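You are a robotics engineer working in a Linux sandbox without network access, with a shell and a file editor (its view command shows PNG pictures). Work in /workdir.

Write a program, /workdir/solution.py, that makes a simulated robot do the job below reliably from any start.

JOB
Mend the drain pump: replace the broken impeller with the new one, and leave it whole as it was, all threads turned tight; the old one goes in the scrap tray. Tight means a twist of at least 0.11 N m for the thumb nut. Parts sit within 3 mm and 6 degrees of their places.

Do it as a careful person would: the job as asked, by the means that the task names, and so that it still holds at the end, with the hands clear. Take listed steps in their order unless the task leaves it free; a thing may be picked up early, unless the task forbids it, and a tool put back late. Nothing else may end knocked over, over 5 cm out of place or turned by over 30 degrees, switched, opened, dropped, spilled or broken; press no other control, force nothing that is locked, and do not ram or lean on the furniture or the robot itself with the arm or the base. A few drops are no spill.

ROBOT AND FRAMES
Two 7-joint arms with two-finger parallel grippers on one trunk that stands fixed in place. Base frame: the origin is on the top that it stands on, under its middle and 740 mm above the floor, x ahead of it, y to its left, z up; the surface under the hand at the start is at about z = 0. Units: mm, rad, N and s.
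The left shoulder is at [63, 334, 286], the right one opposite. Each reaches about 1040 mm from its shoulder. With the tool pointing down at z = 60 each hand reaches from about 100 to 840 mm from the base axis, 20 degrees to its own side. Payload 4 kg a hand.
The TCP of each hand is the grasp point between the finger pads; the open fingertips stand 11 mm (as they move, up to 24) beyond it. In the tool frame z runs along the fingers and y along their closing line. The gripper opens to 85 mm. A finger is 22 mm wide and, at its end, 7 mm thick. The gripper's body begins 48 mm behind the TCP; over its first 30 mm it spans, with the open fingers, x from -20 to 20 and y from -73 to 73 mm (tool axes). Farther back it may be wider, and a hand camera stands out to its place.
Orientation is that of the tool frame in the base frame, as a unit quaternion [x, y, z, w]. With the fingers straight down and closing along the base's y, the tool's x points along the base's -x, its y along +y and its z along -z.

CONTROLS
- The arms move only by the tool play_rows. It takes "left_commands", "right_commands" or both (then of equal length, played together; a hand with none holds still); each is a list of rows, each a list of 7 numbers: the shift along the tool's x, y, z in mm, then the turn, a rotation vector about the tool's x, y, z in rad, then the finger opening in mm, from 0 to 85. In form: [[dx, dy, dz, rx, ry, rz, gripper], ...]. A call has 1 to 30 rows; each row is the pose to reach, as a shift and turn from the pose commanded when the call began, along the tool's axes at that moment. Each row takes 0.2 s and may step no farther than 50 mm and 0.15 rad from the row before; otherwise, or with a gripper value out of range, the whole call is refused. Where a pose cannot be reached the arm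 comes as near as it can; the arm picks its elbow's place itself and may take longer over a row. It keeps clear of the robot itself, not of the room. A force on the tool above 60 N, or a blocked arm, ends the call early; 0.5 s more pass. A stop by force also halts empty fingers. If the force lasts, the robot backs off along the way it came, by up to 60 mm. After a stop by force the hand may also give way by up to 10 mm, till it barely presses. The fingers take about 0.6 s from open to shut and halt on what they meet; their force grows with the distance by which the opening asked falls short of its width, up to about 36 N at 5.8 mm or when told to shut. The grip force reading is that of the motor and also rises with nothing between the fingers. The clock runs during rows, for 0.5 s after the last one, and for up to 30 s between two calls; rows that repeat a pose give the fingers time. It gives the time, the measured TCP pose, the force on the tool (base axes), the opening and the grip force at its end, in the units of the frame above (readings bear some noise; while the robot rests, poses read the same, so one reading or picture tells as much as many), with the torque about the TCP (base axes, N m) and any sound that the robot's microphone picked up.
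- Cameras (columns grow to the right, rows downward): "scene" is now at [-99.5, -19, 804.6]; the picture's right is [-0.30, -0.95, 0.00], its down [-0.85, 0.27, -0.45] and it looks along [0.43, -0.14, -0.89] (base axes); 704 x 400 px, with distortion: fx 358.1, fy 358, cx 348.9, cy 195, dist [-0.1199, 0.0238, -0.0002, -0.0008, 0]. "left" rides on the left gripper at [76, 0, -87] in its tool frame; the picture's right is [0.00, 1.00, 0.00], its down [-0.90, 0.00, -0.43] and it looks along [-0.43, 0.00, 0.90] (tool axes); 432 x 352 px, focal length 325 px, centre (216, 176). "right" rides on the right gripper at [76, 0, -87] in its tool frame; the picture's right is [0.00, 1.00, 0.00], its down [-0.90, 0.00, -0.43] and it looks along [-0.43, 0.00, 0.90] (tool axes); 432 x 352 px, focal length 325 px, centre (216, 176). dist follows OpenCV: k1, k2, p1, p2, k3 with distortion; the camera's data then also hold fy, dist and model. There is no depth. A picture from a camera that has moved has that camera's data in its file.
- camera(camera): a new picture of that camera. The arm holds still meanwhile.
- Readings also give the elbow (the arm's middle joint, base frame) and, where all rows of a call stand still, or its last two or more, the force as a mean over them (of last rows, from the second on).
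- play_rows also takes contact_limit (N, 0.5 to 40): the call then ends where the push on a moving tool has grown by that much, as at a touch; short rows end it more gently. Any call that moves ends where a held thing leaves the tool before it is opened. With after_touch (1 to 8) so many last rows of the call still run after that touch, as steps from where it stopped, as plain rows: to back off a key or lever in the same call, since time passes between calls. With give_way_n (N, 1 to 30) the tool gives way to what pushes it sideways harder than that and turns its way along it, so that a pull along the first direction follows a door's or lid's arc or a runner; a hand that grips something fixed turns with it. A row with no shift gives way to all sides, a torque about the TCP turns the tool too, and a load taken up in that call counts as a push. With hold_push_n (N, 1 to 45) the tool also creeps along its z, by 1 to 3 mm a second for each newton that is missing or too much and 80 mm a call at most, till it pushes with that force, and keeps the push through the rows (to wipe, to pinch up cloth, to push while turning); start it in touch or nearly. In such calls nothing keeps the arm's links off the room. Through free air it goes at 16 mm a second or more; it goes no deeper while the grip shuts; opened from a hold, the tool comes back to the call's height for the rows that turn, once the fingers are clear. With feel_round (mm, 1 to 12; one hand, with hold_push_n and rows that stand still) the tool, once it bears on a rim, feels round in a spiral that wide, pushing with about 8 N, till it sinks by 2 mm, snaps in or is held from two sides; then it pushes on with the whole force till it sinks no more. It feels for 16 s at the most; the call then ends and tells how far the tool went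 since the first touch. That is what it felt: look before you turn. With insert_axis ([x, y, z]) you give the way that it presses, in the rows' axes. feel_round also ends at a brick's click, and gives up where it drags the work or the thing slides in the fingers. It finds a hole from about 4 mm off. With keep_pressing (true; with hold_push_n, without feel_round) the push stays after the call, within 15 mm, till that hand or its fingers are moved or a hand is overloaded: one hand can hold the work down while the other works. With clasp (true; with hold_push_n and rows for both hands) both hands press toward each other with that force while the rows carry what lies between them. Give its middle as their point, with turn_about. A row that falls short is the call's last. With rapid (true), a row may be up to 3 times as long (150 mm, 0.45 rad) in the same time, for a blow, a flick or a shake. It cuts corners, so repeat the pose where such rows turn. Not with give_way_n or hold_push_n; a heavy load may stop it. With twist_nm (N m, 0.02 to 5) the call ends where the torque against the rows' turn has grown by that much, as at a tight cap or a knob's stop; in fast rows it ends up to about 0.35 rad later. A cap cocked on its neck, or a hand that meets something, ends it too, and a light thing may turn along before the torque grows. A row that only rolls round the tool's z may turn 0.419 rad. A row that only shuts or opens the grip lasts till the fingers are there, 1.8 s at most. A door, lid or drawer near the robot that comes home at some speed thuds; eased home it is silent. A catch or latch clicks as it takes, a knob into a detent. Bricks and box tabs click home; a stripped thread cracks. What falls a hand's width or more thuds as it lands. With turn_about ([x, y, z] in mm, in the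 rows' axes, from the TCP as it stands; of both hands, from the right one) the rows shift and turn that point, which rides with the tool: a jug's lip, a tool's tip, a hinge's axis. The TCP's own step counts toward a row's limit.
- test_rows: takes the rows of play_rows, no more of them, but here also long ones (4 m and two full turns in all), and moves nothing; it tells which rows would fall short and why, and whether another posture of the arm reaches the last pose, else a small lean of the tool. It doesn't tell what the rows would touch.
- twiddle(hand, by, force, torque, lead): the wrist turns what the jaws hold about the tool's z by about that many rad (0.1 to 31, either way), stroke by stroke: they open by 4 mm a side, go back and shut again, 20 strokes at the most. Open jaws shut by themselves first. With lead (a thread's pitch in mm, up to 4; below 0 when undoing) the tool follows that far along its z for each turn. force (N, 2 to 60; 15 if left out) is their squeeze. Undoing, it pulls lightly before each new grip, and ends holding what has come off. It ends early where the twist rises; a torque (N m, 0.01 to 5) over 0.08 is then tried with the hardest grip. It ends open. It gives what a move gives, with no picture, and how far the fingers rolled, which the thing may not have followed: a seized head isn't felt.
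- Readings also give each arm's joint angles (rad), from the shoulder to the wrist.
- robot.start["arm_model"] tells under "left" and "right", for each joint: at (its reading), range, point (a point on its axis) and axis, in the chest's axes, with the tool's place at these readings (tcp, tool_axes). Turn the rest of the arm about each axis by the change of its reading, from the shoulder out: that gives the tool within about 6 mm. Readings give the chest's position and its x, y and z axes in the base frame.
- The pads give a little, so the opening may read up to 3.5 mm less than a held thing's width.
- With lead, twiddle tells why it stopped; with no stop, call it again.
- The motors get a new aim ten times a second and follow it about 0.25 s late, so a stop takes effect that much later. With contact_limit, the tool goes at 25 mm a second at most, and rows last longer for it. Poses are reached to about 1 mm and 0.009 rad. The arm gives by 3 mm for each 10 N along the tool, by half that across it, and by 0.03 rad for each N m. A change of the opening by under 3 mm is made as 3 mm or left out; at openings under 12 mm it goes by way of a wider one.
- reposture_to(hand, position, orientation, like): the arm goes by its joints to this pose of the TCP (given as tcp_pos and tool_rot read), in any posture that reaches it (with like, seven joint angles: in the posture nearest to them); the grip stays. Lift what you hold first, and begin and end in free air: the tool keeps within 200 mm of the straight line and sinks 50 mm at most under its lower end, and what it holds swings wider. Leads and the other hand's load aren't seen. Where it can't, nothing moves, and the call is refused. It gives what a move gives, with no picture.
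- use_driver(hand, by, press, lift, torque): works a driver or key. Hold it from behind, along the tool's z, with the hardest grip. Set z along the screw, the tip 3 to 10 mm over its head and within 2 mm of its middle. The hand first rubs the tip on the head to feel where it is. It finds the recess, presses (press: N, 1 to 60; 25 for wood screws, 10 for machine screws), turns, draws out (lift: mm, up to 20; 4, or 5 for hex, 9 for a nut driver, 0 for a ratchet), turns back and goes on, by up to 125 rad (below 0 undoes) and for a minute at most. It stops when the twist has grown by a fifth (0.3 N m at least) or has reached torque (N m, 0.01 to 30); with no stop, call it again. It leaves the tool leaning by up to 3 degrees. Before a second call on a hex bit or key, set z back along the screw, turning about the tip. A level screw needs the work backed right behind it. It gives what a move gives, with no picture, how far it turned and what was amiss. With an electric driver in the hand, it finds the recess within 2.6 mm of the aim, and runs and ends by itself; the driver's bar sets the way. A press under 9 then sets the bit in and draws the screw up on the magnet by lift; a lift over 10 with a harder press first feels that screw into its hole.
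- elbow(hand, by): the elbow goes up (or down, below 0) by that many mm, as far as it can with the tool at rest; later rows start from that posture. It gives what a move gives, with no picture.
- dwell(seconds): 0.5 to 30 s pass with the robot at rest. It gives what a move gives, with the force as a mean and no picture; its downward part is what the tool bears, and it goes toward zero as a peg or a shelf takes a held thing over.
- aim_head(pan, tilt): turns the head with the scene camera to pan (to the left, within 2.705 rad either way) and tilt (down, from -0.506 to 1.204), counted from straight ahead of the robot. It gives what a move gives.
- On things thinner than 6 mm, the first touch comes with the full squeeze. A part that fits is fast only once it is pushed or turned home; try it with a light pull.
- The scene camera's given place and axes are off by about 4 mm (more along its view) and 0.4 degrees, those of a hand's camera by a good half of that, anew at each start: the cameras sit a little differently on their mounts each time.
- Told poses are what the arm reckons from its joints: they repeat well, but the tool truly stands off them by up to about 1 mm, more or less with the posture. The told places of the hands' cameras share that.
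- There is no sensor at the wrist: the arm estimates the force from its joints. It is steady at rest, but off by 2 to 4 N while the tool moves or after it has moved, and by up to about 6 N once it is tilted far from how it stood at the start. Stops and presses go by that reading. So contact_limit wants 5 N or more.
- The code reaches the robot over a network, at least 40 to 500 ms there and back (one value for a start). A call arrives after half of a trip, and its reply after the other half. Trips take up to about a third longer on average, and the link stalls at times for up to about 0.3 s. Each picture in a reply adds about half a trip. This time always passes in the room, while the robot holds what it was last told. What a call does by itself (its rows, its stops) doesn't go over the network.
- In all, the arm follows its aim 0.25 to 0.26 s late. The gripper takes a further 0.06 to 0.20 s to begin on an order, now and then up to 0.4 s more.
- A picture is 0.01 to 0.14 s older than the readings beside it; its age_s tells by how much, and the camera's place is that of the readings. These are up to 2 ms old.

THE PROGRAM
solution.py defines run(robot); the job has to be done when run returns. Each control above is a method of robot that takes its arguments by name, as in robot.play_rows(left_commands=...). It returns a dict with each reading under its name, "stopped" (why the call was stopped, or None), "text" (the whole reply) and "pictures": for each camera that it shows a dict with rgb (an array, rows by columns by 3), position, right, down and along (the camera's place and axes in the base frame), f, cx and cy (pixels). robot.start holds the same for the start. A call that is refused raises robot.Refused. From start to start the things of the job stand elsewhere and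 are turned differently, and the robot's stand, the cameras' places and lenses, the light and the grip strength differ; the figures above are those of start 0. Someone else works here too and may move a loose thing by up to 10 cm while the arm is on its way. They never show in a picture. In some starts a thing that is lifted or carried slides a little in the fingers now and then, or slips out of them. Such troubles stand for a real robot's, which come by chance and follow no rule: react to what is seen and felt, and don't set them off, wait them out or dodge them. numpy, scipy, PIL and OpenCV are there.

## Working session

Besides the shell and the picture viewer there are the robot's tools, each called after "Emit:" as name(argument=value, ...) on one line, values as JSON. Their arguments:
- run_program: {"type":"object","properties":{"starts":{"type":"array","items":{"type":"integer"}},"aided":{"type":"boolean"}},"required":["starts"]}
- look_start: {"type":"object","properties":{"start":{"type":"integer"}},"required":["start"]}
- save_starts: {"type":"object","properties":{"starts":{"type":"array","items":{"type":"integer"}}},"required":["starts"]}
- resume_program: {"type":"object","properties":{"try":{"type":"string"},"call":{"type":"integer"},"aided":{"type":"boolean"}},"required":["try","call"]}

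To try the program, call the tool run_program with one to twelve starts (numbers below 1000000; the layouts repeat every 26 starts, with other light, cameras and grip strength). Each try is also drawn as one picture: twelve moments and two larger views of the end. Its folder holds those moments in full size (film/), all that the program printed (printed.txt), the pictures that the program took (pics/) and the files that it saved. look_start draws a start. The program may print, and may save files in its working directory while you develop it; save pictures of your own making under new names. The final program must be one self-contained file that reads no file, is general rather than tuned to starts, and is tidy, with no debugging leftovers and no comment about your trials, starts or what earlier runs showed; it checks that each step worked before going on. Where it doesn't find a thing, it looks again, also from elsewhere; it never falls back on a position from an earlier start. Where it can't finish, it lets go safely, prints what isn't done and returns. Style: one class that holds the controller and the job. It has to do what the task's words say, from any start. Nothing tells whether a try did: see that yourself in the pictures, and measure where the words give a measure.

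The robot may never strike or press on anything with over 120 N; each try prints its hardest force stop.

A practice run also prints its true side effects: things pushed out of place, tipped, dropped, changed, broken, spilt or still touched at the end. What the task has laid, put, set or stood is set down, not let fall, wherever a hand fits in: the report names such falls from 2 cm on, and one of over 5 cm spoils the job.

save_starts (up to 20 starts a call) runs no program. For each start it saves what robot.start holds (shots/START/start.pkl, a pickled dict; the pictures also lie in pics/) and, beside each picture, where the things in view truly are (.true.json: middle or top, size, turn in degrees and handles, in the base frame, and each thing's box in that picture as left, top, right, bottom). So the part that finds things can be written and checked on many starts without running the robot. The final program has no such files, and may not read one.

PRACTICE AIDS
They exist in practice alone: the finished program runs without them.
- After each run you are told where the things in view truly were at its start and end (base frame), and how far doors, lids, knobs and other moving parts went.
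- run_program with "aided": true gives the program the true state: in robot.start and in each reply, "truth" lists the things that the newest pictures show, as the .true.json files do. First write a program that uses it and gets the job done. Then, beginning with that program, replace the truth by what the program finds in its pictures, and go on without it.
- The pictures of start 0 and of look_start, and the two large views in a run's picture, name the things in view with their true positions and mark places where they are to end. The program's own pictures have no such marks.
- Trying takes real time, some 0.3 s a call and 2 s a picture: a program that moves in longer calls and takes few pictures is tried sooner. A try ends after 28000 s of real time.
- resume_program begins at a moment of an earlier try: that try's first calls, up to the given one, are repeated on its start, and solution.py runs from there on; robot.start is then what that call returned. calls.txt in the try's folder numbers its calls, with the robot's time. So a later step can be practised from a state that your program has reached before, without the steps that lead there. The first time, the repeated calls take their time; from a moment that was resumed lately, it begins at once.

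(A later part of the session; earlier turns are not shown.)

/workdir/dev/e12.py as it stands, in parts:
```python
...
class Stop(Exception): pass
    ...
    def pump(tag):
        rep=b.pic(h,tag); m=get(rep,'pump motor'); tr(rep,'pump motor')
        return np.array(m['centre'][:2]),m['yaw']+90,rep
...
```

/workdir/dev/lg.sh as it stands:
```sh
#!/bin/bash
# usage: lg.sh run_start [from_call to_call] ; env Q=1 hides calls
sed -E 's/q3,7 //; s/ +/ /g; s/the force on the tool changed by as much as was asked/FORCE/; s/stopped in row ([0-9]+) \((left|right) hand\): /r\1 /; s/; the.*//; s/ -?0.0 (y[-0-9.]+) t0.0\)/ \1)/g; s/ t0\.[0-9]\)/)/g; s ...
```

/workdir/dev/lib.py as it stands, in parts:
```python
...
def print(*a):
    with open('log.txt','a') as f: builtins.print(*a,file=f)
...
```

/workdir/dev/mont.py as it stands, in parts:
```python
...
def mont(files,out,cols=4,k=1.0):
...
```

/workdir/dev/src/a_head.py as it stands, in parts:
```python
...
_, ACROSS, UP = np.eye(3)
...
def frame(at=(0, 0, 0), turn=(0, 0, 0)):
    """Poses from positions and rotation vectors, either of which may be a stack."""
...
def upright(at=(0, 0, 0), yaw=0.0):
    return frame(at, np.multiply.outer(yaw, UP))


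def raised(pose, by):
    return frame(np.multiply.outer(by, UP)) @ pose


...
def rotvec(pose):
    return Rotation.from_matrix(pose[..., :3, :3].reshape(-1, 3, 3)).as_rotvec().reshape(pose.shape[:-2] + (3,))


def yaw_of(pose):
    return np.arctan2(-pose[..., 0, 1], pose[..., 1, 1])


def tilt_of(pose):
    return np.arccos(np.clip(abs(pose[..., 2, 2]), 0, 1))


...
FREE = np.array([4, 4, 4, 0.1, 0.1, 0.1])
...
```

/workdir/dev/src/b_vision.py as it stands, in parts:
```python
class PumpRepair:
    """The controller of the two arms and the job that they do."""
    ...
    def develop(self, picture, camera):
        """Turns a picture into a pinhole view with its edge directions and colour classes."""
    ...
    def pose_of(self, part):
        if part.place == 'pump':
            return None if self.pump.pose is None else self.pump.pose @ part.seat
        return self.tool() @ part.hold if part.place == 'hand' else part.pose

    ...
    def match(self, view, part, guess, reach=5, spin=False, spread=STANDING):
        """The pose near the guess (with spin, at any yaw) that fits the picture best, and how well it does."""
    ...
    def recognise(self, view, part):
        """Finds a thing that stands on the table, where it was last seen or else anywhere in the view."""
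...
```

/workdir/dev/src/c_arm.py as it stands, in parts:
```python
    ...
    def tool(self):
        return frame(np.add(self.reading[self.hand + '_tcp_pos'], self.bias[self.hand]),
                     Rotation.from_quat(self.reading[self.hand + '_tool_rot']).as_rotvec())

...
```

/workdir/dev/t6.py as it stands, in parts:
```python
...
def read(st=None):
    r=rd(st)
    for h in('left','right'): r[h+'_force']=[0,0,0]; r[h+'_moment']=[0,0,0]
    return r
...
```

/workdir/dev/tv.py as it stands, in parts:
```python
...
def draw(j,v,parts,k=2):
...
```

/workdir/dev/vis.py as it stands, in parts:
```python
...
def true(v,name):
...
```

```bash
cd /workdir; dev/lg.sh 018_start13 | awk '/remove inlet/{f=1} f' | head -60; echo ...;  dev/lg.sh 018_start13 | awk '/install inlet/{f=1} f' | head -50
```

```text
> remove inlet cover t449
 #127 t452 n8 (89.7 -152.3 184.2 y91.5) F [-0.2 -1.0 1.5] w45.5
 rec pump (89.4 -151.4 y-178.8) true (89.0 -151.0 y-179.0) 0.76
 #129 t456 n8 cl8 (90.0 -151.9 129.6 y91.0) F [0.2 -0.2 2.6] w45.5
 #130 t457 n1 cl8 (89.0 -152.1 131.0 y91.5) F [-0.4 0.4 0.3] w45.5
 #131 t458 n1 (88.9 -153.0 130.6 y91.5) F [-0.3 0.9 -0.3] w29.3
 #132 t459 n7 cl7 (89.3 -152.2 132.9 y91.5) F [0.1 1.5 2.7] w29.3 -0.7 -0.4 STOP r2 FORCE
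 #133 t461 n7 cl9 (89.3 -152.7 135.6 y91.6) F [0.1 1.1 5.1] w29.3 -0.7 -0.4 STOP r3 FORCE
 #134 t462 n3 cl8 (89.2 -152.7 132.0 y91.5) F [-1.7 -0.2 -1.8] w29.3 -0.7 -0.4 STOP r3 FORCE
 lower = 1.00 
 > put inlet cover pump t462
 #135 t465 n6 (89.0 -152.8 189.1 y91.5) F [-0.8 -0.3 -0.2] w46.1
> remove inlet cover t465
 #137 t466 n1 (89.2 -152.0 184.9 y91.0) F [-0.7 -0.2 0.8] w46.1
 rec pump (88.5 -149.9 y-178.9) true (89.0 -149.0 y-179.0) 0.76
 #139 t470 n8 cl8 (88.8 -150.8 130.2 y91.1) F [-1.0 -0.1 1.8] w46.1
 #140 t471 n1 (89.2 -150.7 130.0 y91.0) F [0.2 -0.2 2.7] w29.3
 #141 t472 n7 cl7 (89.3 -150.1 130.8 y91.1) F [1.0 0.4 2.1] w29.3 -0.7 -0.4 STOP r2 FORCE
 #142 t474 n7 cl9 (88.6 -151.3 141.6 y91.0) F [-0.1 0.5 1.9] w29.3 -0.7 -0.4 STOP r5 FORCE
 #143 t475 n4 cl8 (88.8 -151.0 139.7 y91.1) F [0.0 0.9 -1.6] w29.3 -0.7 -0.4 STOP r3 FORCE
 lower = 9.50 
 > put inlet cover pump t475
 #144 t477 n6 (88.7 -150.5 196.0 y91.1) F [-0.4 0.2 0.3] w46.1
> remove inlet cover t477
 #146 t479 n1 (89.6 -150.8 184.6 y91.1) F [-0.2 0.7 0.9] w46.1
 rec pump (88.7 -149.7 y-178.8) true (89.0 -149.0 y-179.0) 0.76
 #148 t482 n8 cl8 (89.8 -150.3 130.1 y91.1) F [2.2 -1.1 2.2] w46.1
 #149 t484 n1 (89.3 -150.3 130.4 y91.1) F [0.0 -0.4 0.6] w29.6
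 #150 t486 n7 cl7 (89.5 -149.5 134.2 y91.1) F [-0.6 2.1 4.8] w29.3 -0.7 -0.4 STOP r3 FORCE
 #151 t487 n6 cl9 (89.1 -150.1 141.2 y91.1) F [-1.4 1.0 1.1] w29.3 -0.7 -0.4 STOP r4 FORCE
 #152 t488 n4 cl8 (89.3 -150.0 139.4 y91.1) F [-2.0 0.7 -1.2] w29.3 -0.7 -0.4 STOP r3 FORCE
 lower = 9.30 
 > put inlet cover pump t488
 #153 t491 n6 (89.2 -150.5 195.5 y91.1) F [-0.3 0.9 0.6] w46.1
> remove inlet cover t491
 #155 t492 n1 (90.1 -150.1 184.6 y91.8) F [-0.4 -0.6 3.0] w46.1
 rec pump (89.3 -148.8 y-178.7) true (90.0 -149.0 y-179.0) 0.77
 #157 t496 n8 cl8 (89.0 -149.9 129.7 y91.1) F [0.6 -0.1 2.3] w46.1
 #158 t498 n1 (89.4 -149.9 130.1 y91.0) F [1.4 -0.3 1.9] w29.3
 #159 t499 n7 cl7 (89.3 -149.2 131.6 y91.1) F [0.8 1.4 2.1] w29.3 -0.7 -0.4 STOP r2 FORCE
 #160 t500 n7 cl9 (88.9 -150.0 136.1 y91.1) F [0.4 0.9 3.1] w29.3 -0.7 -0.4 STOP r4 FORCE
 #161 t502 n3 cl8 (88.8 -150.1 133.6 y91.1) F [0.8 0.3 -0.3] w29.3 -0.7 -0.4 STOP r2 FORCE
 lower = 3.90 
 > put inlet cover pump t502
 #162 t504 n6 (89.1 -150.0 189.8 y91.1) F [1.5 -0.4 -0.7] w46.1
> remove inlet cover t504
 #164 t506 n1 (89.1 -149.4 184.4 y91.0) F [0.1 0.1 1.3] w46.1
 rec pump (88.5 -148.7 y-178.7) true (89.0 -148.0 y-179.0) 0.76
 #166 t509 n8 cl8 (89.4 -148.8 130.2 y91.5) F [-0.9 -0.5 1.0] w46.1
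 #167 t511 n1 (89.0 -148.7 130.5 y91.5) F [-1.0 0.2 0.6] w29.3
 #168 t512 n7 cl7 (89.0 -148.6 132.0 y91.5) F [-0.8 1.6 4.3] w29.3 -0.7 -0.4 STOP r2 FORCE
 #169 t514 n7 cl9 (89.3 -149.1 133.3 y91.5) F [-0.5 0.9 3.1] w29.3 -0.7 -0.4 STOP r3 FORCE
 #170 t515 n2 cl8 (89.1 -149.2 130.1 y91.5) F [-0.3 0.4 0.0] w29.3 -0.7 -0.4 STOP r2 FORCE
 lower = -0.10 
 > put inlet cover pump t515
 #171 t518 n6 (89.3 -148.5 185.9 y91.5) F [0.7 -0.3 0.5] w46.4
> remove inlet cover t518
 #173 t519 n1 (88.9 -149.8 185.0 y91.5) F [-0.3 1.0 1.8] w46.4
 rec pump (88.4 -148.3 y-178.9) true (89.0 -148.0 y-179.0) 0.74
 #175 t522 n8 cl8 (89.2 -148.5 129.9 y91.0) F [-0.4 0.6 2.0] w46.4
...
> install inlet cover t768
 #317 t771 n11 (89.3 -145.5 175.5 y90.2) F [-0.1 2.0 -0.2] w27.5
 hold inlet cover (-0.4 0.6 40.0 y-88.6) at (88.2 -144.4 136.2 y178.8) true (89.4 -144.0 136.0 y180.0) 0.43 0.41 0.47 0.48
 rec pump (87.5 -143.2 y-179.6) true (88.0 -143.0 y180.0) 0.72
 #319 t773 n3 cl8 (88.5 -144.0 156.7 y91.9) F [-0.2 -0.3 2.9] w27.5
 rec pump (87.4 -143.2 y-179.7) true (88.0 -143.0 y180.0) 0.72
 hold inlet cover (-0.3 0.6 40.1 y-88.8) at (87.2 -143.3 117.0 y-179.3) true (88.4 -143.5 117.0 y-178.0) 0.47 0.47 0.52 0.47
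 #321 t776 n4 (89.3 -144.4 150.7 y91.5) F [0.4 0.2 1.1] w27.5
 #322 t777 n7 cl6 (88.4 -145.2 148.3 y91.5) F [-0.2 1.4 0.5] w28.1 -0.6 -0.3 STOP r3 FORCE
 lower = 18.64 
 #323 t778 n2 cl8 (89.6 -142.3 157.0 y91.9) F [-1.2 -0.1 -2.3] w27.5
 rec pump (87.6 -143.5 y-179.7) true (88.0 -143.0 y180.0) 0.71
 hold inlet cover (-0.2 0.4 40.1 y-88.5) at (88.4 -141.9 117.3 y-179.5) true (89.4 -141.5 116.0 y-178.0) 0.44 0.45 0.50 0.51
 #325 t780 n4 (88.1 -144.5 150.3 y91.5) F [-0.2 0.8 1.2] w27.5
 #326 t782 n6 cl6 (88.4 -144.7 148.3 y91.5) F [0.8 1.1 2.5] w28.1 -0.6 -0.3 STOP r3 FORCE
 lower = 18.59 
 #327 t783 n2 cl8 (89.0 -143.1 156.4 y91.9) F [-0.5 0.7 -1.8] w27.5
 rec pump (87.5 -143.4 y-179.8) true (88.0 -143.0 y180.0) 0.72
 hold inlet cover (-1.7 -0.8 41.3 y-87.1 t2.1) at (89.6 -140.9 115.5 y179.1 t2.1) true (89.4 -142.5 116.0 y-178.0) 0.42 0.48 0.51 0.49
 #329 t785 n2 (87.3 -144.6 152.1 y93.3 t2.5) F [-0.3 1.0 0.3] w27.5
 #330 t786 n7 cl6 (88.5 -146.0 146.8 y93.1 t2.1) F [-0.1 0.6 0.4] w27.5 -0.6 -0.4 STOP r4 FORCE
 lower = 15.86 
 #331 t788 n1 (88.4 -144.8 149.2 y93.3 t2.1) F [0.0 -0.4 -0.9] w27.5
 #332 t789 n6 cl8 (88.4 -145.1 146.6 y93.1 t2.1) F [-0.5 0.9 1.2] w27.5 -0.6 -0.4 STOP r3 FORCE
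 lower = 15.67 
 #333 t790 n1 (87.3 -144.8 148.2 y93.1 t2.2) F [0.5 -2.7 -1.0] w29.3
 #334 t791 n6 cl10 (88.3 -145.5 146.4 y93.1 t2.2) F [0.2 -0.4 -0.3] w28.4 -0.6 -0.4 STOP r4 FORCE
 lower = 15.46 
 #335 t792 n1 (88.1 -145.1 147.5 y93.1 t2.2) F [0.2 -1.0 -1.9] w28.7
 #336 t794 n6 cl12 (88.6 -145.3 145.4 y93.1 t2.3) F [0.9 -0.1 0.2] w28.4 -0.6 -0.4 STOP r4 FORCE
 lower = 14.46 
 > put inlet cover pump t794
 #337 t796 n6 (88.6 -143.3 201.5 y93.1 t2.1) F [1.7 -1.2 -1.9] w46.4
> inspect inlet cover t796
 rec pump (87.5 -142.8 y-179.3) true (88.0 -142.0 y-179.0) 0.52
 rise_of = 11.35 0.49
 inspect = 11.35 
> remove inlet cover t796
 #340 t798 n1 (87.5 -143.1 184.0 y90.5) F [0.0 1.1 0.5] w46.4
 rec pump (87.5 -143.0 y-179.2) true (88.0 -142.0 y-179.0) 0.51
 #342 t802 n8 cl8 (87.8 -143.6 133.6 y91.0) F [-0.3 0.4 2.1] w46.4 -0.6 -0.3 STOP r8 FORCE
 #343 t804 n1 cl8 (87.6 -143.6 133.8 y90.9) F [-0.7 0.1 1.1] w46.4 -0.6 -0.3 STOP r1 FORCE
 #344 t806 n6 (87.9 -143.3 188.4 y90.9) F [0.1 -1.1 -1.5] w46.4
 reach_for = False 
> remove inlet cover t806
 #346 t808 n1 (87.5 -143.2 185.1 y90.8) F [-0.7 -1.5 -0.2] w46.4
 rec pump (87.5 -143.0 y-179.2) true (88.0 -142.0 y-179.0) 0.52
 #348 t811 n8 cl8 (87.8 -144.0 133.4 y91.0) F [2.1 0.1 2.1] w46.4 -0.6 -0.3 STOP r8 FORCE
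 #349 t812 n1 cl8 (87.3 -144.0 133.1 y90.8) F [1.6 2.5 7.9] w46.7
 #350 t814 n6 (86.8 -143.4 185.2 y90.9) F [0.8 -0.2 -0.6] w46.4
```

```bash
cd /workdir; grep -h -E "leant|blocked|out of reach" runs/018_start*/log.txt | sed -E 's/ +/ /g' | cut -c1-420 | head; grep -l -E "leant|blocked|out of reach" runs/018_start*/log.txt; ls runs/018_start13/pics | head -8; ls runs/018_start13/pics | wc -l; sed -n '276,281p' runs/018_start5/calls.txt | cut -c1-400; ls runs/018_start13/pics/{31,32,12}*png
```

```text
 #142 t450 play r n14 (5.4 -148.1 260.4 y-81.2 t0.3) F [-2.2 -3.5 -0.1] Mz-0.08 w30.0 q3,7 0.4 -0.3 the right upper arm leant on something, up to 24 N
 #277 t742 play l n24 (201.5 -284.3 128.3 y10.1 t0.2) F [3.4 0.4 2.1] Mz0.23 w21.2 q3,7 -1.0 1.2 left hand out of reach, approached as far as the arm can: row 22 (row 22: the arm would meet the other arm; short by 0.0 mm and 0.14 rad)
 #278 t745 play l n24 (210.1 -286.7 143.0 y10.4 t2.9) F [ 1.3 -0.5 -9.2] Mz0.00 w21.2 q3,7 -1.8 1.0 STOP stopped in row 1 (left hand): the arm was blocked (upper arm on something outside); the co the left upper arm leant on something, up to 67 N | hardest press of base, trunk or arm so far: 65 N | stops so far: 1
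 #279 t748 play l n6 (208.1 -284.5 197.7 y10.5 t3.0) F [ 0.1 -0.1 0.6] Mz0.16 w31.3 q3,7 -1.6 1.1 the left upper arm leant on something, up to 23 N | hardest press of base, trunk or arm so far: 65 N | stops so far: 1
runs/018_start11/log.txt
runs/018_start5/log.txt
000_left.json
000_left.png
000_right.json
000_right.png
000_scene.json
000_scene.png
017_scene.json
017_scene.png
162
276 732.4 s play_rows
277 741.5 s play_rows
278 745.3 s play_rows
279 747.5 s play_rows
280 747.9 s camera
281 755.0 s test_rows
runs/018_start13/pics/122_left.png
runs/018_start13/pics/126_left.png
runs/018_start13/pics/312_left.png
runs/018_start13/pics/320_left.png
runs/018_start13/pics/322_left.png
```

```bash
cd /workdir; ls runs/018_start13/pics | grep png | tr '\n' ' '; grep -n camera runs/018_start13/calls.txt | sed -n '20,26p'; grep -B6 -A3 "leant" runs/018_start11/log.txt | sed -E 's/ +/ /g' | cut -c1-200; cat dev/mont.py
```

```text
000_left.png 000_right.png 000_scene.png 017_scene.png 019_scene.png 021_scene.png 023_scene.png 031_left.png 035_left.png 040_left.png 044_left.png 048_left.png 074_left.png 077_left.png 082_left.png 087_left.png 118_left.png 122_left.png 126_left.png 131_left.png 152_left.png 155_left.png 159_left.png 164_left.png 175_left.png 184_left.png 194_left.png 203_left.png 213_left.png 222_left.png 233_left.png 243_left.png 250_left.png 254_left.png 259_left.png 264_left.png 269_left.png 275_left.png 286_left.png 290_left.png 293_left.png 301_left.png 307_left.png 312_left.png 320_left.png 322_left.png 336_left.png 340_left.png 349_left.png 351_left.png 355_left.png 358_left.png 364_left.png 367_left.png 371_left.png 375_left.png 385_left.png 388_left.png 394_left.png 401_left.png 407_left.png 413_left.png 419_left.png 425_left.png 431_left.png 438_left.png 444_left.png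 450_left.png 456_left.png 462_left.png 469_left.png 475_left.png 481_left.png 487_left.png 493_left.png 499_left.png 506_left.png 512_left.png 518_left.png 524_left.png 530_left.png 123:123 442.8 s camera
128:128 452.6 s camera
138:138 466.3 s camera
147:147 479.1 s camera
156:156 492.6 s camera
165:165 505.9 s camera
174:174 519.3 s camera
 take = True 
 #138 t445 play r n7 cl7 (114.1 168.2 157.5 y-104.7 t0.4) F [-1.3 -2.2 -1.2] Mz-0.07 w30.0 q3,7 0.6 0.2 
 #139 camera right
 rec pump True (114.4 168.0 0.0 y-44.7 t0.0) true (114.0 169.0 0.0 y-45.0 t0.0) 0.71
 #140 t446 play r n1 (113.9 168.7 178.7 y-104.7 t0.4) F [-1.0 -1.5 0.4] Mz-0.16 w30.0 q3,7 0.6 0.2 
> lay inlet cover t446 real 1034
 #142 t450 play r n14 (5.4 -148.1 260.4 y-81.2 t0.3) F [-2.2 -3.5 -0.1] Mz-0.08 w30.0 q3,7 0.4 -0.3 the right upper arm leant on something, up to 24 N
 #143 t454 play r n14 (-180.7 -222.4 95.5 y-30.1 t0.6) F [-0.8 -0.7 0.9] Mz-0.02 w30.0 q3,7 -0.1 -0.1 
 go_over = (-179.7 -222.8 40.0 y-30.0 t0.4) 
 #144 camera right
import sys, cv2, numpy as np, os
def mont(files,out,cols=4,k=1.0):
    ims=[]
    for f in files:
        im=cv2.imread(f) if isinstance(f,str) else f[1]
        name=f if isinstance(f,str) else f[0]
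        if k!=1: im=cv2.resize(im,None,fx=k,fy=k,interpolation=cv2.INTER_CUBIC if k>1 else cv2.INTER_AREA)
        im=im.copy()
        cv2.putText(im,'/'.join(name.split('/')[-2:])[:-4] if name.endswith('.png') else name,(3,12),0,0.42,(0,255,255),1); ims.append(im)
    h=max(i.shape[0] for i in ims); w=max(i.shape[1] for i in ims)
    ims=[cv2.copyMakeBorder(i,0,h-i.shape[0],0,w-i.shape[1],0) for i in ims]
    while len(ims)%cols: ims.append(np.zeros_like(ims[0]))
    cv2.imwrite(out,np.vstack([np.hstack(ims[i:i+cols]) for i in range(0,len(ims),cols)]))
if __name__=='__main__':
    mont(sys.argv[4:],sys.argv[1],int(sys.argv[2]),float(sys.argv[3]))
```

```bash
cd /workdir; cat > dev/pic.py <<'EOF'
import sys,glob,re
def pics(run):
    calls=[int(l.split()[0]) for l in open(f'/workdir/runs/{run}/calls.txt') if l.strip().endswith('camera')]
    files=[f for f in sorted(glob.glob(f'/workdir/runs/{run}/pics/*.png')) if '/000_' not in f]
    return dict(zip(calls,files))
if __name__=='__main__':
    from mont import mont
    fs=[]
    for a in sys.argv[3:]:
        if '_' in a: P=pics(a); continue
        c=min((k for k in P if k>=int(a))); fs.append(P[c])
    mont(fs,'/workdir/dev/a.png',int(sys.argv[1]),float(sys.argv[2])); print(fs)
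EOF
cd dev; python pic.py 3 1.15 018_start13 128 156 310 318 320 339
```

```text
['/workdir/runs/018_start13/pics/164_left.png', '/workdir/runs/018_start13/pics/194_left.png', '/workdir/runs/018_start13/pics/358_left.png', '/workdir/runs/018_start13/pics/364_left.png', '/workdir/runs/018_start13/pics/367_left.png', '/workdir/runs/018_start13/pics/388_left.png']
```

View /workdir/dev/a.png

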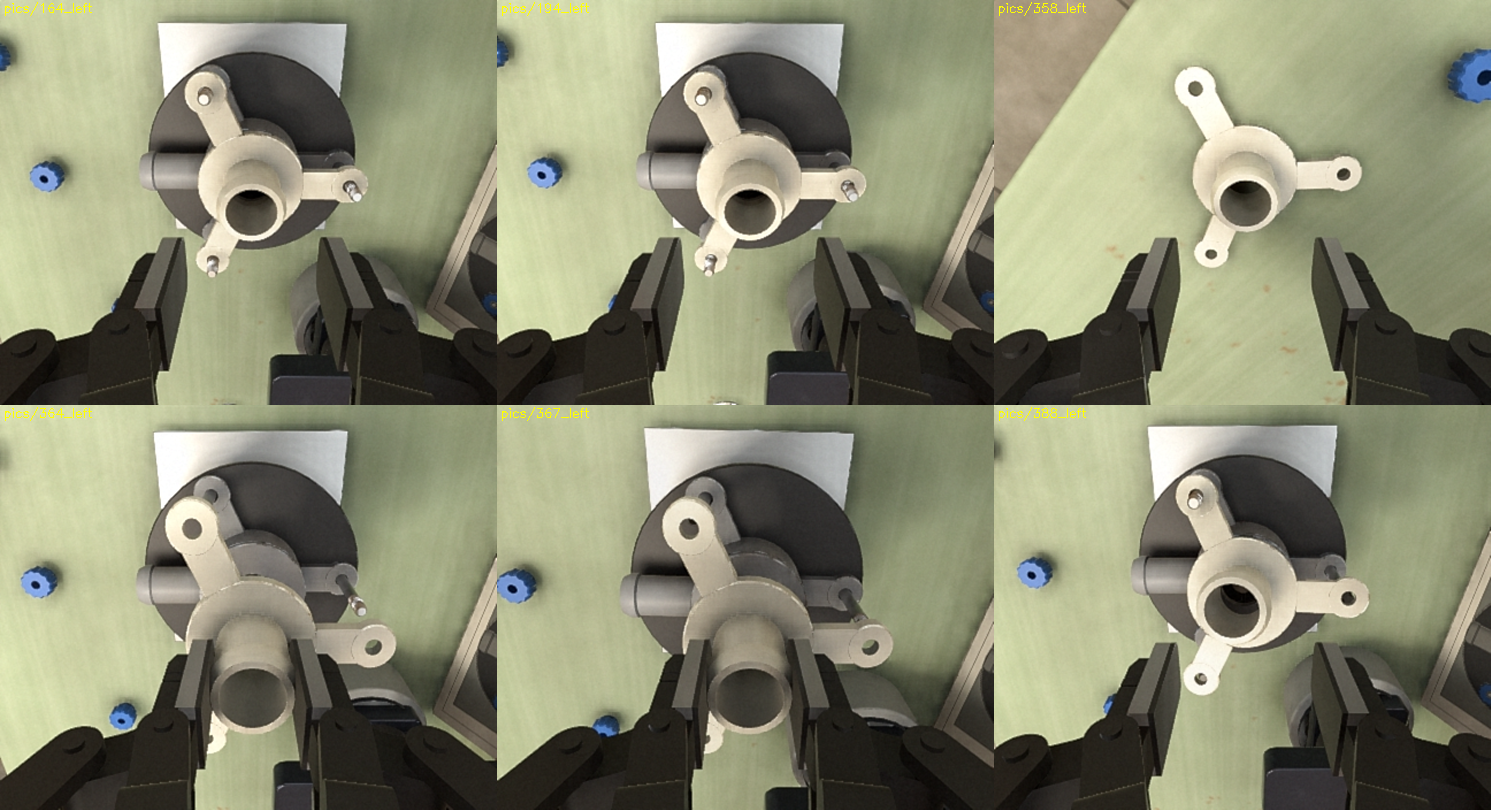

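```bash
cd /workdir/dev; cat > rv.py <<'EOF'
"""replay pictures of a run offline"""
from tv import *
from pic import pics
def load(run,call,width,lens=None,hand=None):
    P=pics(run); f=P[min(k for k in P if k>=call)]; d=json.load(open(f[:-4]+'.json')); d['rgb']=cv2.imread(f)[...,::-1]
    cam=f[:-4].split('_')[-1]
    st=pickle.load(open('/workdir/shots/0/start.pkl','rb')); j=PumpRepair(Record(start=dict(st))); j.hand=j.main=cam
    txt=open(f'/workdir/runs/{run}/log.txt').read(); m=re.search(r'lens \[(.*?)\] \[(.*?)\]',txt)
    if m and cam!='scene': j.lens[cam]=frame(np.array(m.group(1).split(),float),np.array(m.group(2).split(),float)/1000)
    j.reading[cam+'_gripper_width']=width
    v=j.develop(d,cam)
    if cam!='scene': j.reading[cam+'_tcp_pos']=v.tool[:3,3]; j.reading[cam+'_tool_rot']=Rotation.from_matrix(v.tool[:3,:3]).as_quat()
    return j,v
def pp(T): return '(%.1f %.1f %.1f y%.1f t%.1f)'%(*T[:3,3],np.degrees(yaw_of(T)),np.degrees(tilt_of(T)))
EOF
cat > t7.py <<'EOF'
from rv import *
j,v=load('018_start13',320,27.5)
j.pump.pose=upright((87.5,-143.2,0),np.radians(-179.7))
for n in j.nuts: n.place='table'
c=j.cover; c.place='hand'; j.held=c; c.hold=inv(v.tool)@upright((88.4,-143.5,117),np.radians(-178.5))
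out=[]
for tilt in (-6,-3,0,3,6):
  for dz in (-3,0,3):
    g=raised(j.pose_of(c),dz)@frame(25*UP,(np.radians(tilt),0,0))@frame(-25*UP)
    P,s=j.match(v,c,g,3,spread=FREE); out.append((s,P)); print(tilt,dz,pp(P),np.degrees(rotvec(upright(yaw=-yaw_of(P))@P)),'%.2f'%s)
P=max(out,key=lambda o:o[0])[1]
cv2.imwrite('a.png',np.hstack([draw(j,v,[(c,j.pose_of(c))]),draw(j,v,[(c,P)])]))
EOF
python t7.py; grep -E "^ *#(308|309|31[0-6]) " ../runs/018_start13/log.txt | sed -E 's/ +/ /g' | cut -c1-170;  grep -A1 -E "^ *#310 " ../runs/018_start13/log.txt
```

```text
-6 -3 (86.9 -140.7 112.3 y-177.9 t3.4) [-3.22 -1.09  0.03] 0.41
-6 0 (86.9 -140.1 115.7 y-178.9 t5.4) [-5.24 -1.26  0.06] 0.45
-6 3 (86.9 -139.8 114.0 y-179.3 t2.2) [-1.76 -1.28  0.02] 0.51
-3 -3 (87.2 -139.6 113.7 y-179.7 t2.0) [-1.79 -0.85  0.01] 0.51
-3 0 (86.9 -139.8 113.9 y-179.2 t2.3) [-1.75 -1.4   0.02] 0.51
-3 3 (86.4 -142.4 116.1 y-178.5 t2.4) [-0.37 -2.38  0.01] 0.44
0 -3 (86.7 -140.0 114.1 y-178.9 t2.3) [-1.56 -1.7   0.02] 0.51
0 0 (86.3 -143.1 116.4 y-178.3 t2.3) [ 0.36 -2.28 -0.01] 0.46
0 3 (87.6 -142.0 118.6 y-178.9 t0.9) [ 0.59 -0.48 -0.  ] 0.32
3 -3 (88.2 -142.3 115.6 y179.4 t0.6) [ 0.03  0.52 -0.  ] 0.53
3 0 (89.8 -143.6 115.4 y179.2 t5.7) [5.26 2.18 0.1 ] 0.39
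3 3 (89.0 -146.1 118.8 y-179.7 t2.5) [2.26 1.05 0.02] 0.28
6 -3 (88.9 -142.6 114.3 y178.7 t5.8) [4.59 3.53 0.14] 0.45
6 0 (90.5 -144.9 117.3 y178.7 t5.7) [5.27 2.19 0.1 ] 0.38
6 3 (86.5 -142.8 119.7 y-178.7 t3.1) [ 3.07 -0.15 -0.01] 0.23
 #308 t757 play l n6 (87.9 -142.7 156.4 y135.0 t0.6) F [ 1.2 -1.6 -1.4] Mz-0.10 w68.4 q3,7 -0.5 -1.0 
 #309 camera left
 #311 t761 play l n10 (238.4 115.5 96.3 y132.4 t0.3) F [ 1.8 1.0 -0.5] Mz-0.09 w46.4 q3,7 -0.4 -0.4 
 #312 camera left
 #313 t765 play l n8 cl8 (240.9 112.9 39.7 y135.0 t0.2) F [0.0 0.6 1.0] Mz-0.12 w46.4 q3,7 -0.2 -0.5 
 #314 t766 play l n1 (240.8 113.2 39.7 y134.9 t0.3) F [-0.6 2.0 1.5] Mz-0.17 w27.5 q3,7 -0.2 -0.5 
 #315 t768 play l n2 (240.6 112.9 95.3 y134.8 t0.3) F [-0.7 0.4 -1.8] Mz-0.24 w27.5 q3,7 -0.4 -0.4 
```

View /workdir/dev/a.png

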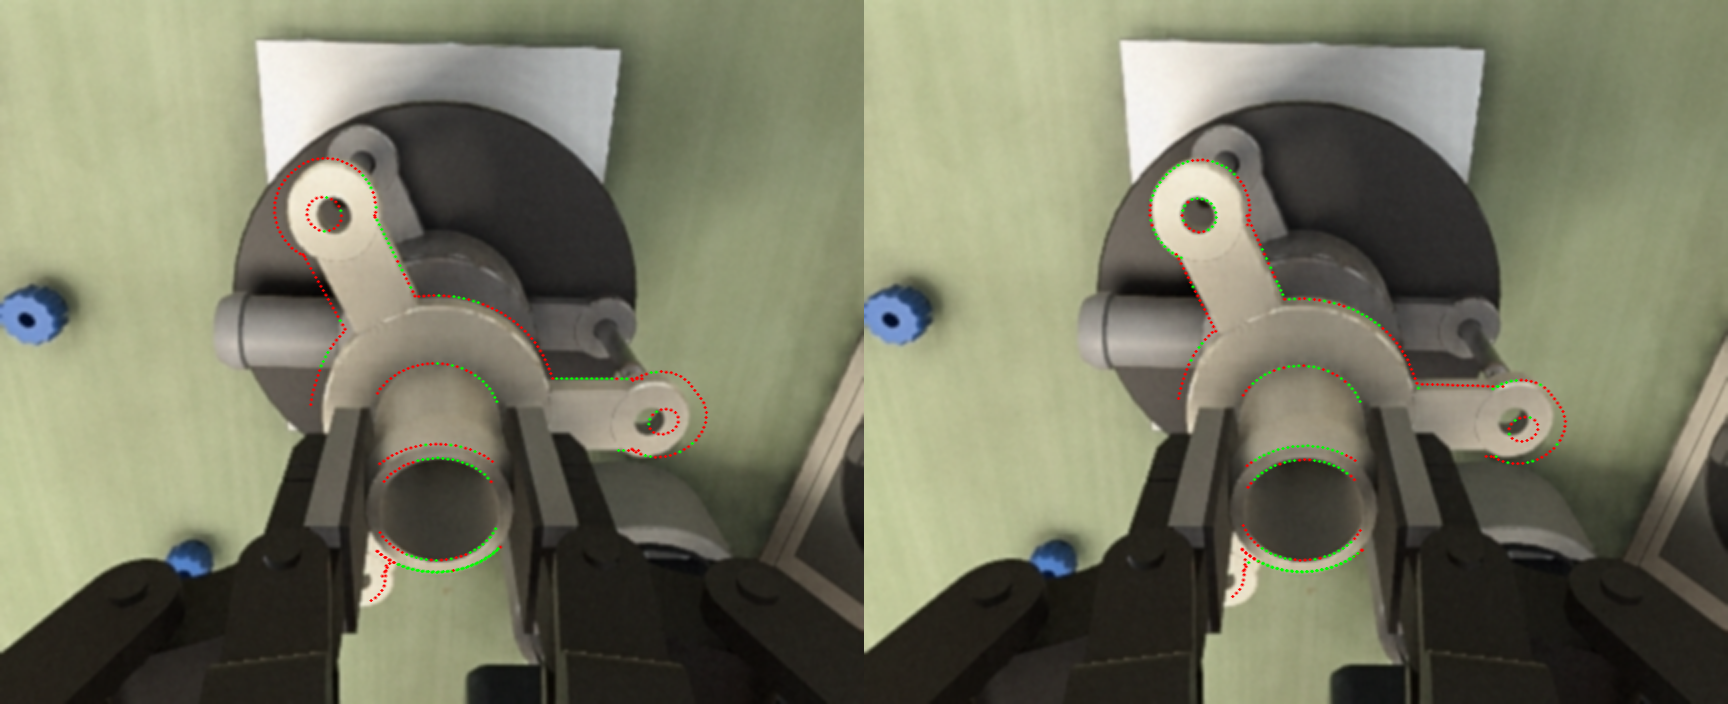

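```bash
cd /workdir/dev; grep -E "lens|rec inlet|hold inlet" ../runs/018_start13/log.txt | sed -E 's/ +/ /g' | cut -c1-200; grep -h lens ../runs/018_start*/log.txt | cut -c1-50; cat >> t7.py <<'EOF'
best=[]
for tx in range(-12,13,4):
  for ty in range(-12,13,4):
    g=j.pose_of(c)@frame(30*UP,np.radians((tx,ty,0)))@frame(-30*UP)
    P,s=j.match(v,c,g,4,spread=FREE); best.append((s,P))
best.sort(key=lambda o:-o[0])
for s,P in best[:4]: print(pp(P),np.degrees(rotvec(upright(yaw=-yaw_of(P))@P)),'%.2f'%s)
im1=draw(j,v,[(c,best[0][1]),(j.pump,j.pump.pose)])
j,v=load('018_start13',312,46.4); c=j.cover; c.place='table'; j.pump.pose=upright((87.5,-143.2,0),np.radians(-179.7)); print(j.recognise(v,c),pp(c.pose))
cv2.imwrite('a.png',np.hstack([im1,draw(j,v,[(c,c.pose)])]))
EOF
python t7.py | tail -5
```

```text
 lens [-1.4 0.9 0.7] [-3.1 2.3 1.5] (89.7 -150.6 0.0 y-179.9 t0.0) tray (249.0 -340.0 0.0 y-0.0 t0.0) new (108.0 167.0 0.0 y-0.0 t0.0) leaf (-192.2 -187.8 5.0 y174.6 t0.0) 9
 hold inlet cover (-3.0 -1.0 43.7 y-87.5 t2.0) at (238.1 115.4 51.4 y-137.8 t1.9) true (238.2 114.2 54.0 y-135.0 t0.0) 0.43 0.50 0.51 0.50
 rec inlet cover True (239.8 113.9 -0.0 y-134.9 t0.0) true (240.2 114.2 0.0 y-135.0 t0.0) 0.75
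 hold inlet cover (-0.4 0.6 40.0 y-88.6 t0.1) at (88.2 -144.4 136.2 y178.8 t0.3) true (89.4 -144.0 136.0 y180.0 t0.0) 0.43 0.41 0.47 0.48
 hold inlet cover (-0.3 0.6 40.1 y-88.8 t0.4) at (87.2 -143.3 117.0 y-179.3 t0.3) true (88.4 -143.5 117.0 y-178.0 t0.0) 0.47 0.47 0.52 0.47
 hold inlet cover (-0.2 0.4 40.1 y-88.5 t0.7) at (88.4 -141.9 117.3 y-179.5 t0.6) true (89.4 -141.5 116.0 y-178.0 t0.0) 0.44 0.45 0.50 0.51
 hold inlet cover (-1.7 -0.8 41.3 y-87.1 t2.1) at (89.6 -140.9 115.5 y179.1 t2.1) true (89.4 -142.5 116.0 y-178.0 t0.0) 0.42 0.48 0.51 0.49
     lens [0.4 0.3 1.5] [-1.9 -0.2  0.3] (159.8 -1
     lens [-0.7  1.0 -6.9] [-1.0  2.1  1.6] (184.0
     lens [-1.0 -1.4 -0.2] [ 0.2  3.0 -0.1] (113.5
     lens [-1.4  0.9  0.7] [-3.1  2.3  1.5] (89.7 
     lens [1.0 1.8 3.0] [-1.1 -0.3 -0.5] (160.7 -1
     lens [1.0 1.4 4.2] [-0.6 -0.3 -0.4] (183.5 -2
     lens [-0.1  1.0  1.6] [0.4 2.0 0.9] (183.5 -2
     lens [ 0.1 -2.0 -0.3] [-7.1  0.1 -0.8] (183.7
     lens [-1.8 -0.9 -3.0] [ 0.9 -3.1 -0.1] (183.3
     lens [ 0.1  3.4 -2.0] [-3.9 -3.3 -1.5] (160.6
     lens [-2.4 -0.5 -1.8] [-0.3 -2.7 -0.4] (160.4
     lens [ 1.2 -0.5  2.0] [-2.5  1.7  0.4] (160.5
(86.8 -139.8 113.9 y-179.2 t2.4) [-1.76 -1.51  0.02] 0.51
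(86.7 -142.0 115.5 y-178.0 t1.8) [-0.33 -1.69  0.  ] 0.48
(86.8 -139.4 112.3 y-178.2 t7.1) [-4.15 -5.74  0.21] 0.46
(86.3 -143.1 116.4 y-178.3 t2.3) [ 0.36 -2.28 -0.01] 0.46
True (239.9 113.8 -0.0 y-134.9 t0.0)
```

View /workdir/dev/a.png

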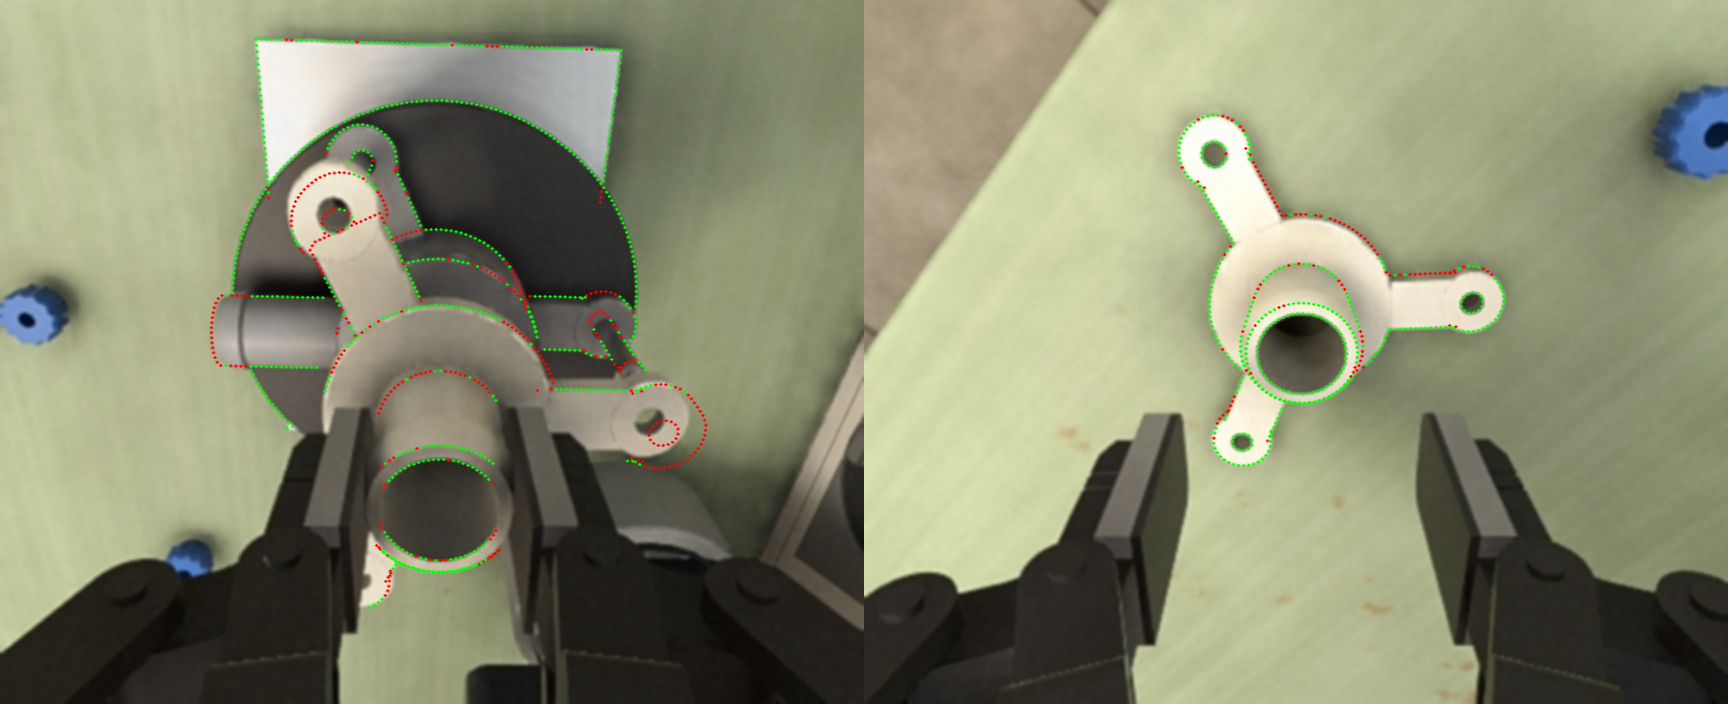

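```bash
cd /workdir; for s in 0 1 2 5 7 8 11 13 15 19 21; do echo -n "$s: "; awk '/ play /{match($0,/ w[0-9.]+/); w=substr($0,RSTART,RLENGTH)} /hold (inlet|pump ch)/{printf "%s%s %s %s|", substr($2,1,2), w, $7, $(NF-3)}' runs/018_start$s/log.txt; echo; done; cd dev; python pic.py 3 1.15 018_start7 215 018_start13 320 018_start0 262 018_start13 243 018_start11 144 018_start13 212
```

```text
0: in w28.8 y104.6 0.69|pu w52.1 y134.8 0.61|pu w52.1 y135.1 0.61|pu w52.1 y135.2 0.59|in w30.0 y120.0 0.71|in w30.0 y120.0 0.74|
1: in w28.9 y-45.8 0.73|pu w52.0 y-45.4 0.59|pu w52.0 y-45.3 0.63|pu w52.0 y-45.3 0.64|in w28.9 y-45.1 0.68|in w28.9 y-45.1 0.72|
2: in w29.9 y59.7 0.70|
5: in w29.9 y59.9 0.64|pu w52.0 y45.6 0.59|pu w52.0 y45.3 0.61|pu w52.0 y45.3 0.63|in w28.8 y45.0 0.67|in w28.8 y45.1 0.74|
7: in w28.8 y105.2 0.66|pu w52.0 y134.9 0.62|pu w52.0 y135.0 0.61|pu w52.0 y134.9 0.61|in w28.8 y104.9 0.73|in w28.8 y104.8 0.74|
8: in w28.8 y-105.0 0.64|pu w52.0 y-135.4 0.59|pu w52.0 y-135.2 0.55|pu w52.0 y-135.3 0.54|in w28.8 y-135.3 0.65|in w28.8 y-135.3 0.67|
11: in w30.0 y-60.1 0.48|pu w52.0 y-45.2 0.53|pu w52.0 y-46.0 0.22|pu w52.0 y-43.7 0.27|pu w52.4 y-44.4 0.64|pu w52.4 y-44.5 0.64|in w28.8 y-44.9 0.47|in w28.8 y-44.9 0.72|
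13: in w27.5 y-87.5 0.43|pu w51.9 y-44.9 0.60|pu w51.9 y-45.3 0.59|pu w51.9 y-45.3 0.67|in w27.5 y-88.6 0.43|in w27.5 y-88.8 0.47|in w27.5 y-88.5 0.44|in w27.5 y-87.1 0.42|
15: in w28.8 y104.9 0.66|pu w52.1 y135.5 0.57|pu w52.1 y135.1 0.60|pu w52.1 y135.1 0.61|in w28.8 y105.3 0.75|in w28.8 y105.4 0.75|
19: in w30.0 y60.2 0.75|
21: in w28.9 y-75.1 0.72|pu w52.1 y-45.5 0.60|pu w52.1 y-45.1 0.66|pu w52.1 y-45.1 0.64|in w30.0 y-59.8 0.64|in w30.0 y-59.8 0.65|
['/workdir/runs/018_start7/pics/257_left.png', '/workdir/runs/018_start13/pics/367_left.png', '/workdir/runs/018_start0/pics/303_left.png', '/workdir/runs/018_start13/pics/286_left.png', '/workdir/runs/018_start11/pics/181_right.png', '/workdir/runs/018_start13/pics/254_left.png']
```

View /workdir/dev/a.png

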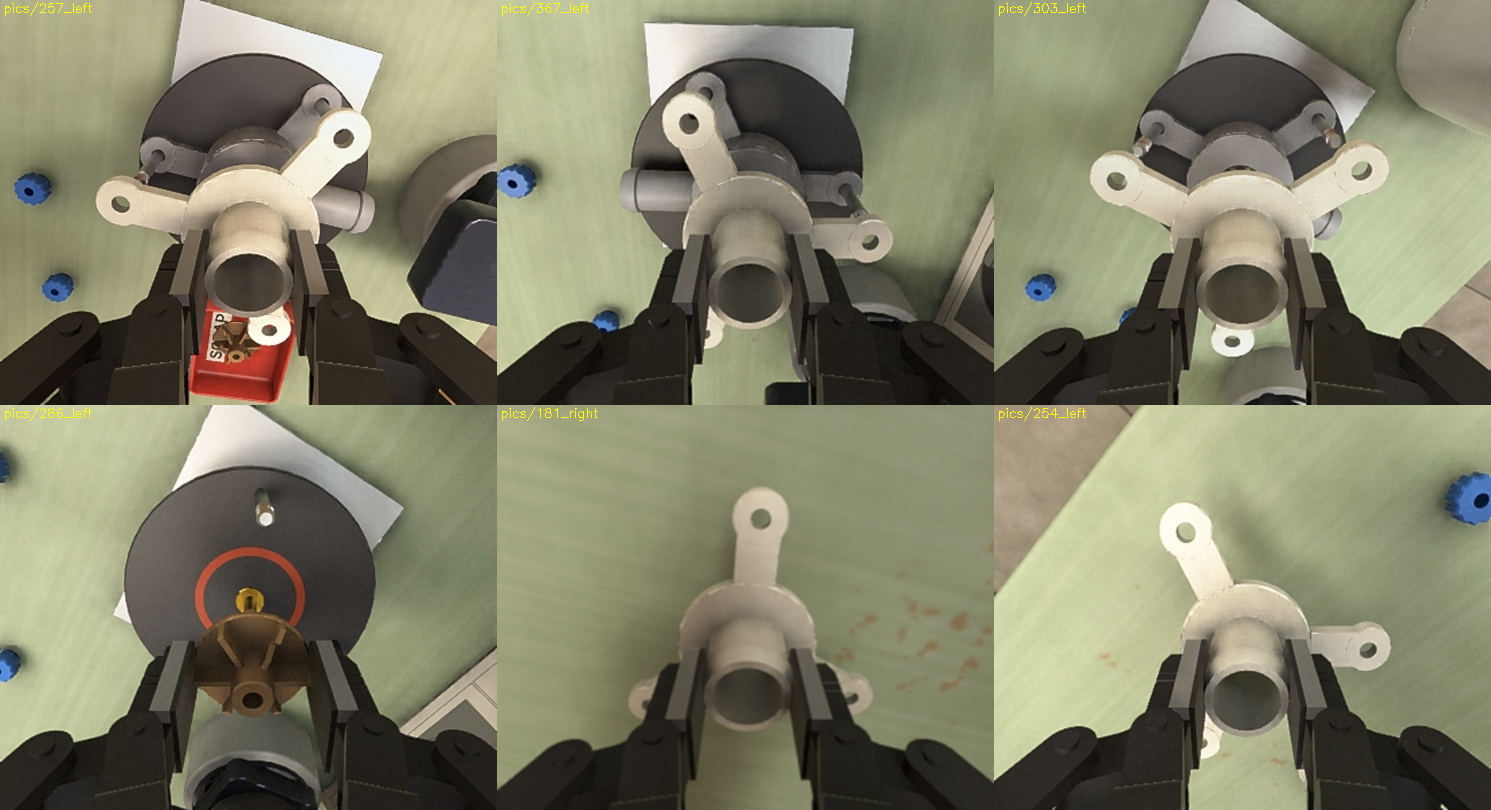

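```bash
cd /workdir; python - <<'EOF'
import cv2,numpy as np,json
ims=[cv2.imread(f'runs/018_start{s}/film.png')[600:] for s in (0,15,13)]
cv2.imwrite('dev/a.png',np.vstack(ims))
d=json.load(open('shots/0/pics/000_scene.true.json')); print(d.keys()); 
for o in d['things']: print({k:v for k,v in o.items() if k not in('box',)})
EOF
```

```text
dict_keys(['time_s', 'things'])
{'name': 'new impeller', 'centre': [271.0, -99.0, 11.0], 'size': [41.0, 41.0, 21.0], 'yaw': -113.0, 'tilt': 0, 'foot_top_z': [0.0, 21.0]}
{'name': 'pump chamber', 'centre': [160.0, -200.0, 76.0], 'size': [110.0, 120.0, 28.0], 'yaw': -90.0, 'tilt': 0, 'foot_top_z': [62.0, 90.0]}
{'name': 'inlet cover', 'centre': [175.0, -200.0, 108.0], 'size': [110.0, 90.0, 36.0], 'yaw': -90.0, 'tilt': 0, 'foot_top_z': [90.0, 126.0]}
{'name': 'thumb nut', 'centre': [210.0, -200.0, 104.0], 'size': [21.0, 21.0, 16.0], 'yaw': -90.0, 'tilt': 0, 'foot_top_z': [96.0, 112.0]}
{'name': 'thumb nut', 'centre': [139.0, -155.0, 104.0], 'size': [21.0, 21.0, 16.0], 'yaw': -90.0, 'tilt': 0, 'foot_top_z': [96.0, 112.0]}
{'name': 'thumb nut', 'centre': [139.0, -245.0, 104.0], 'size': [21.0, 21.0, 16.0], 'yaw': -90.0, 'tilt': 0, 'foot_top_z': [96.0, 112.0]}
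{'name': 'scrap tray', 'top': [183.0, 92.0, 4.0], 'size': [94.0, 74.0], 'yaw': -98.0}
{'name': 'leaflet', 'centre': [461.0, -259.0, 133.0], 'size': [420.0, 193.0, 265.0], 'yaw': -94.0, 'tilt': 0, 'foot_top_z': [0.0, 265.0]}
```

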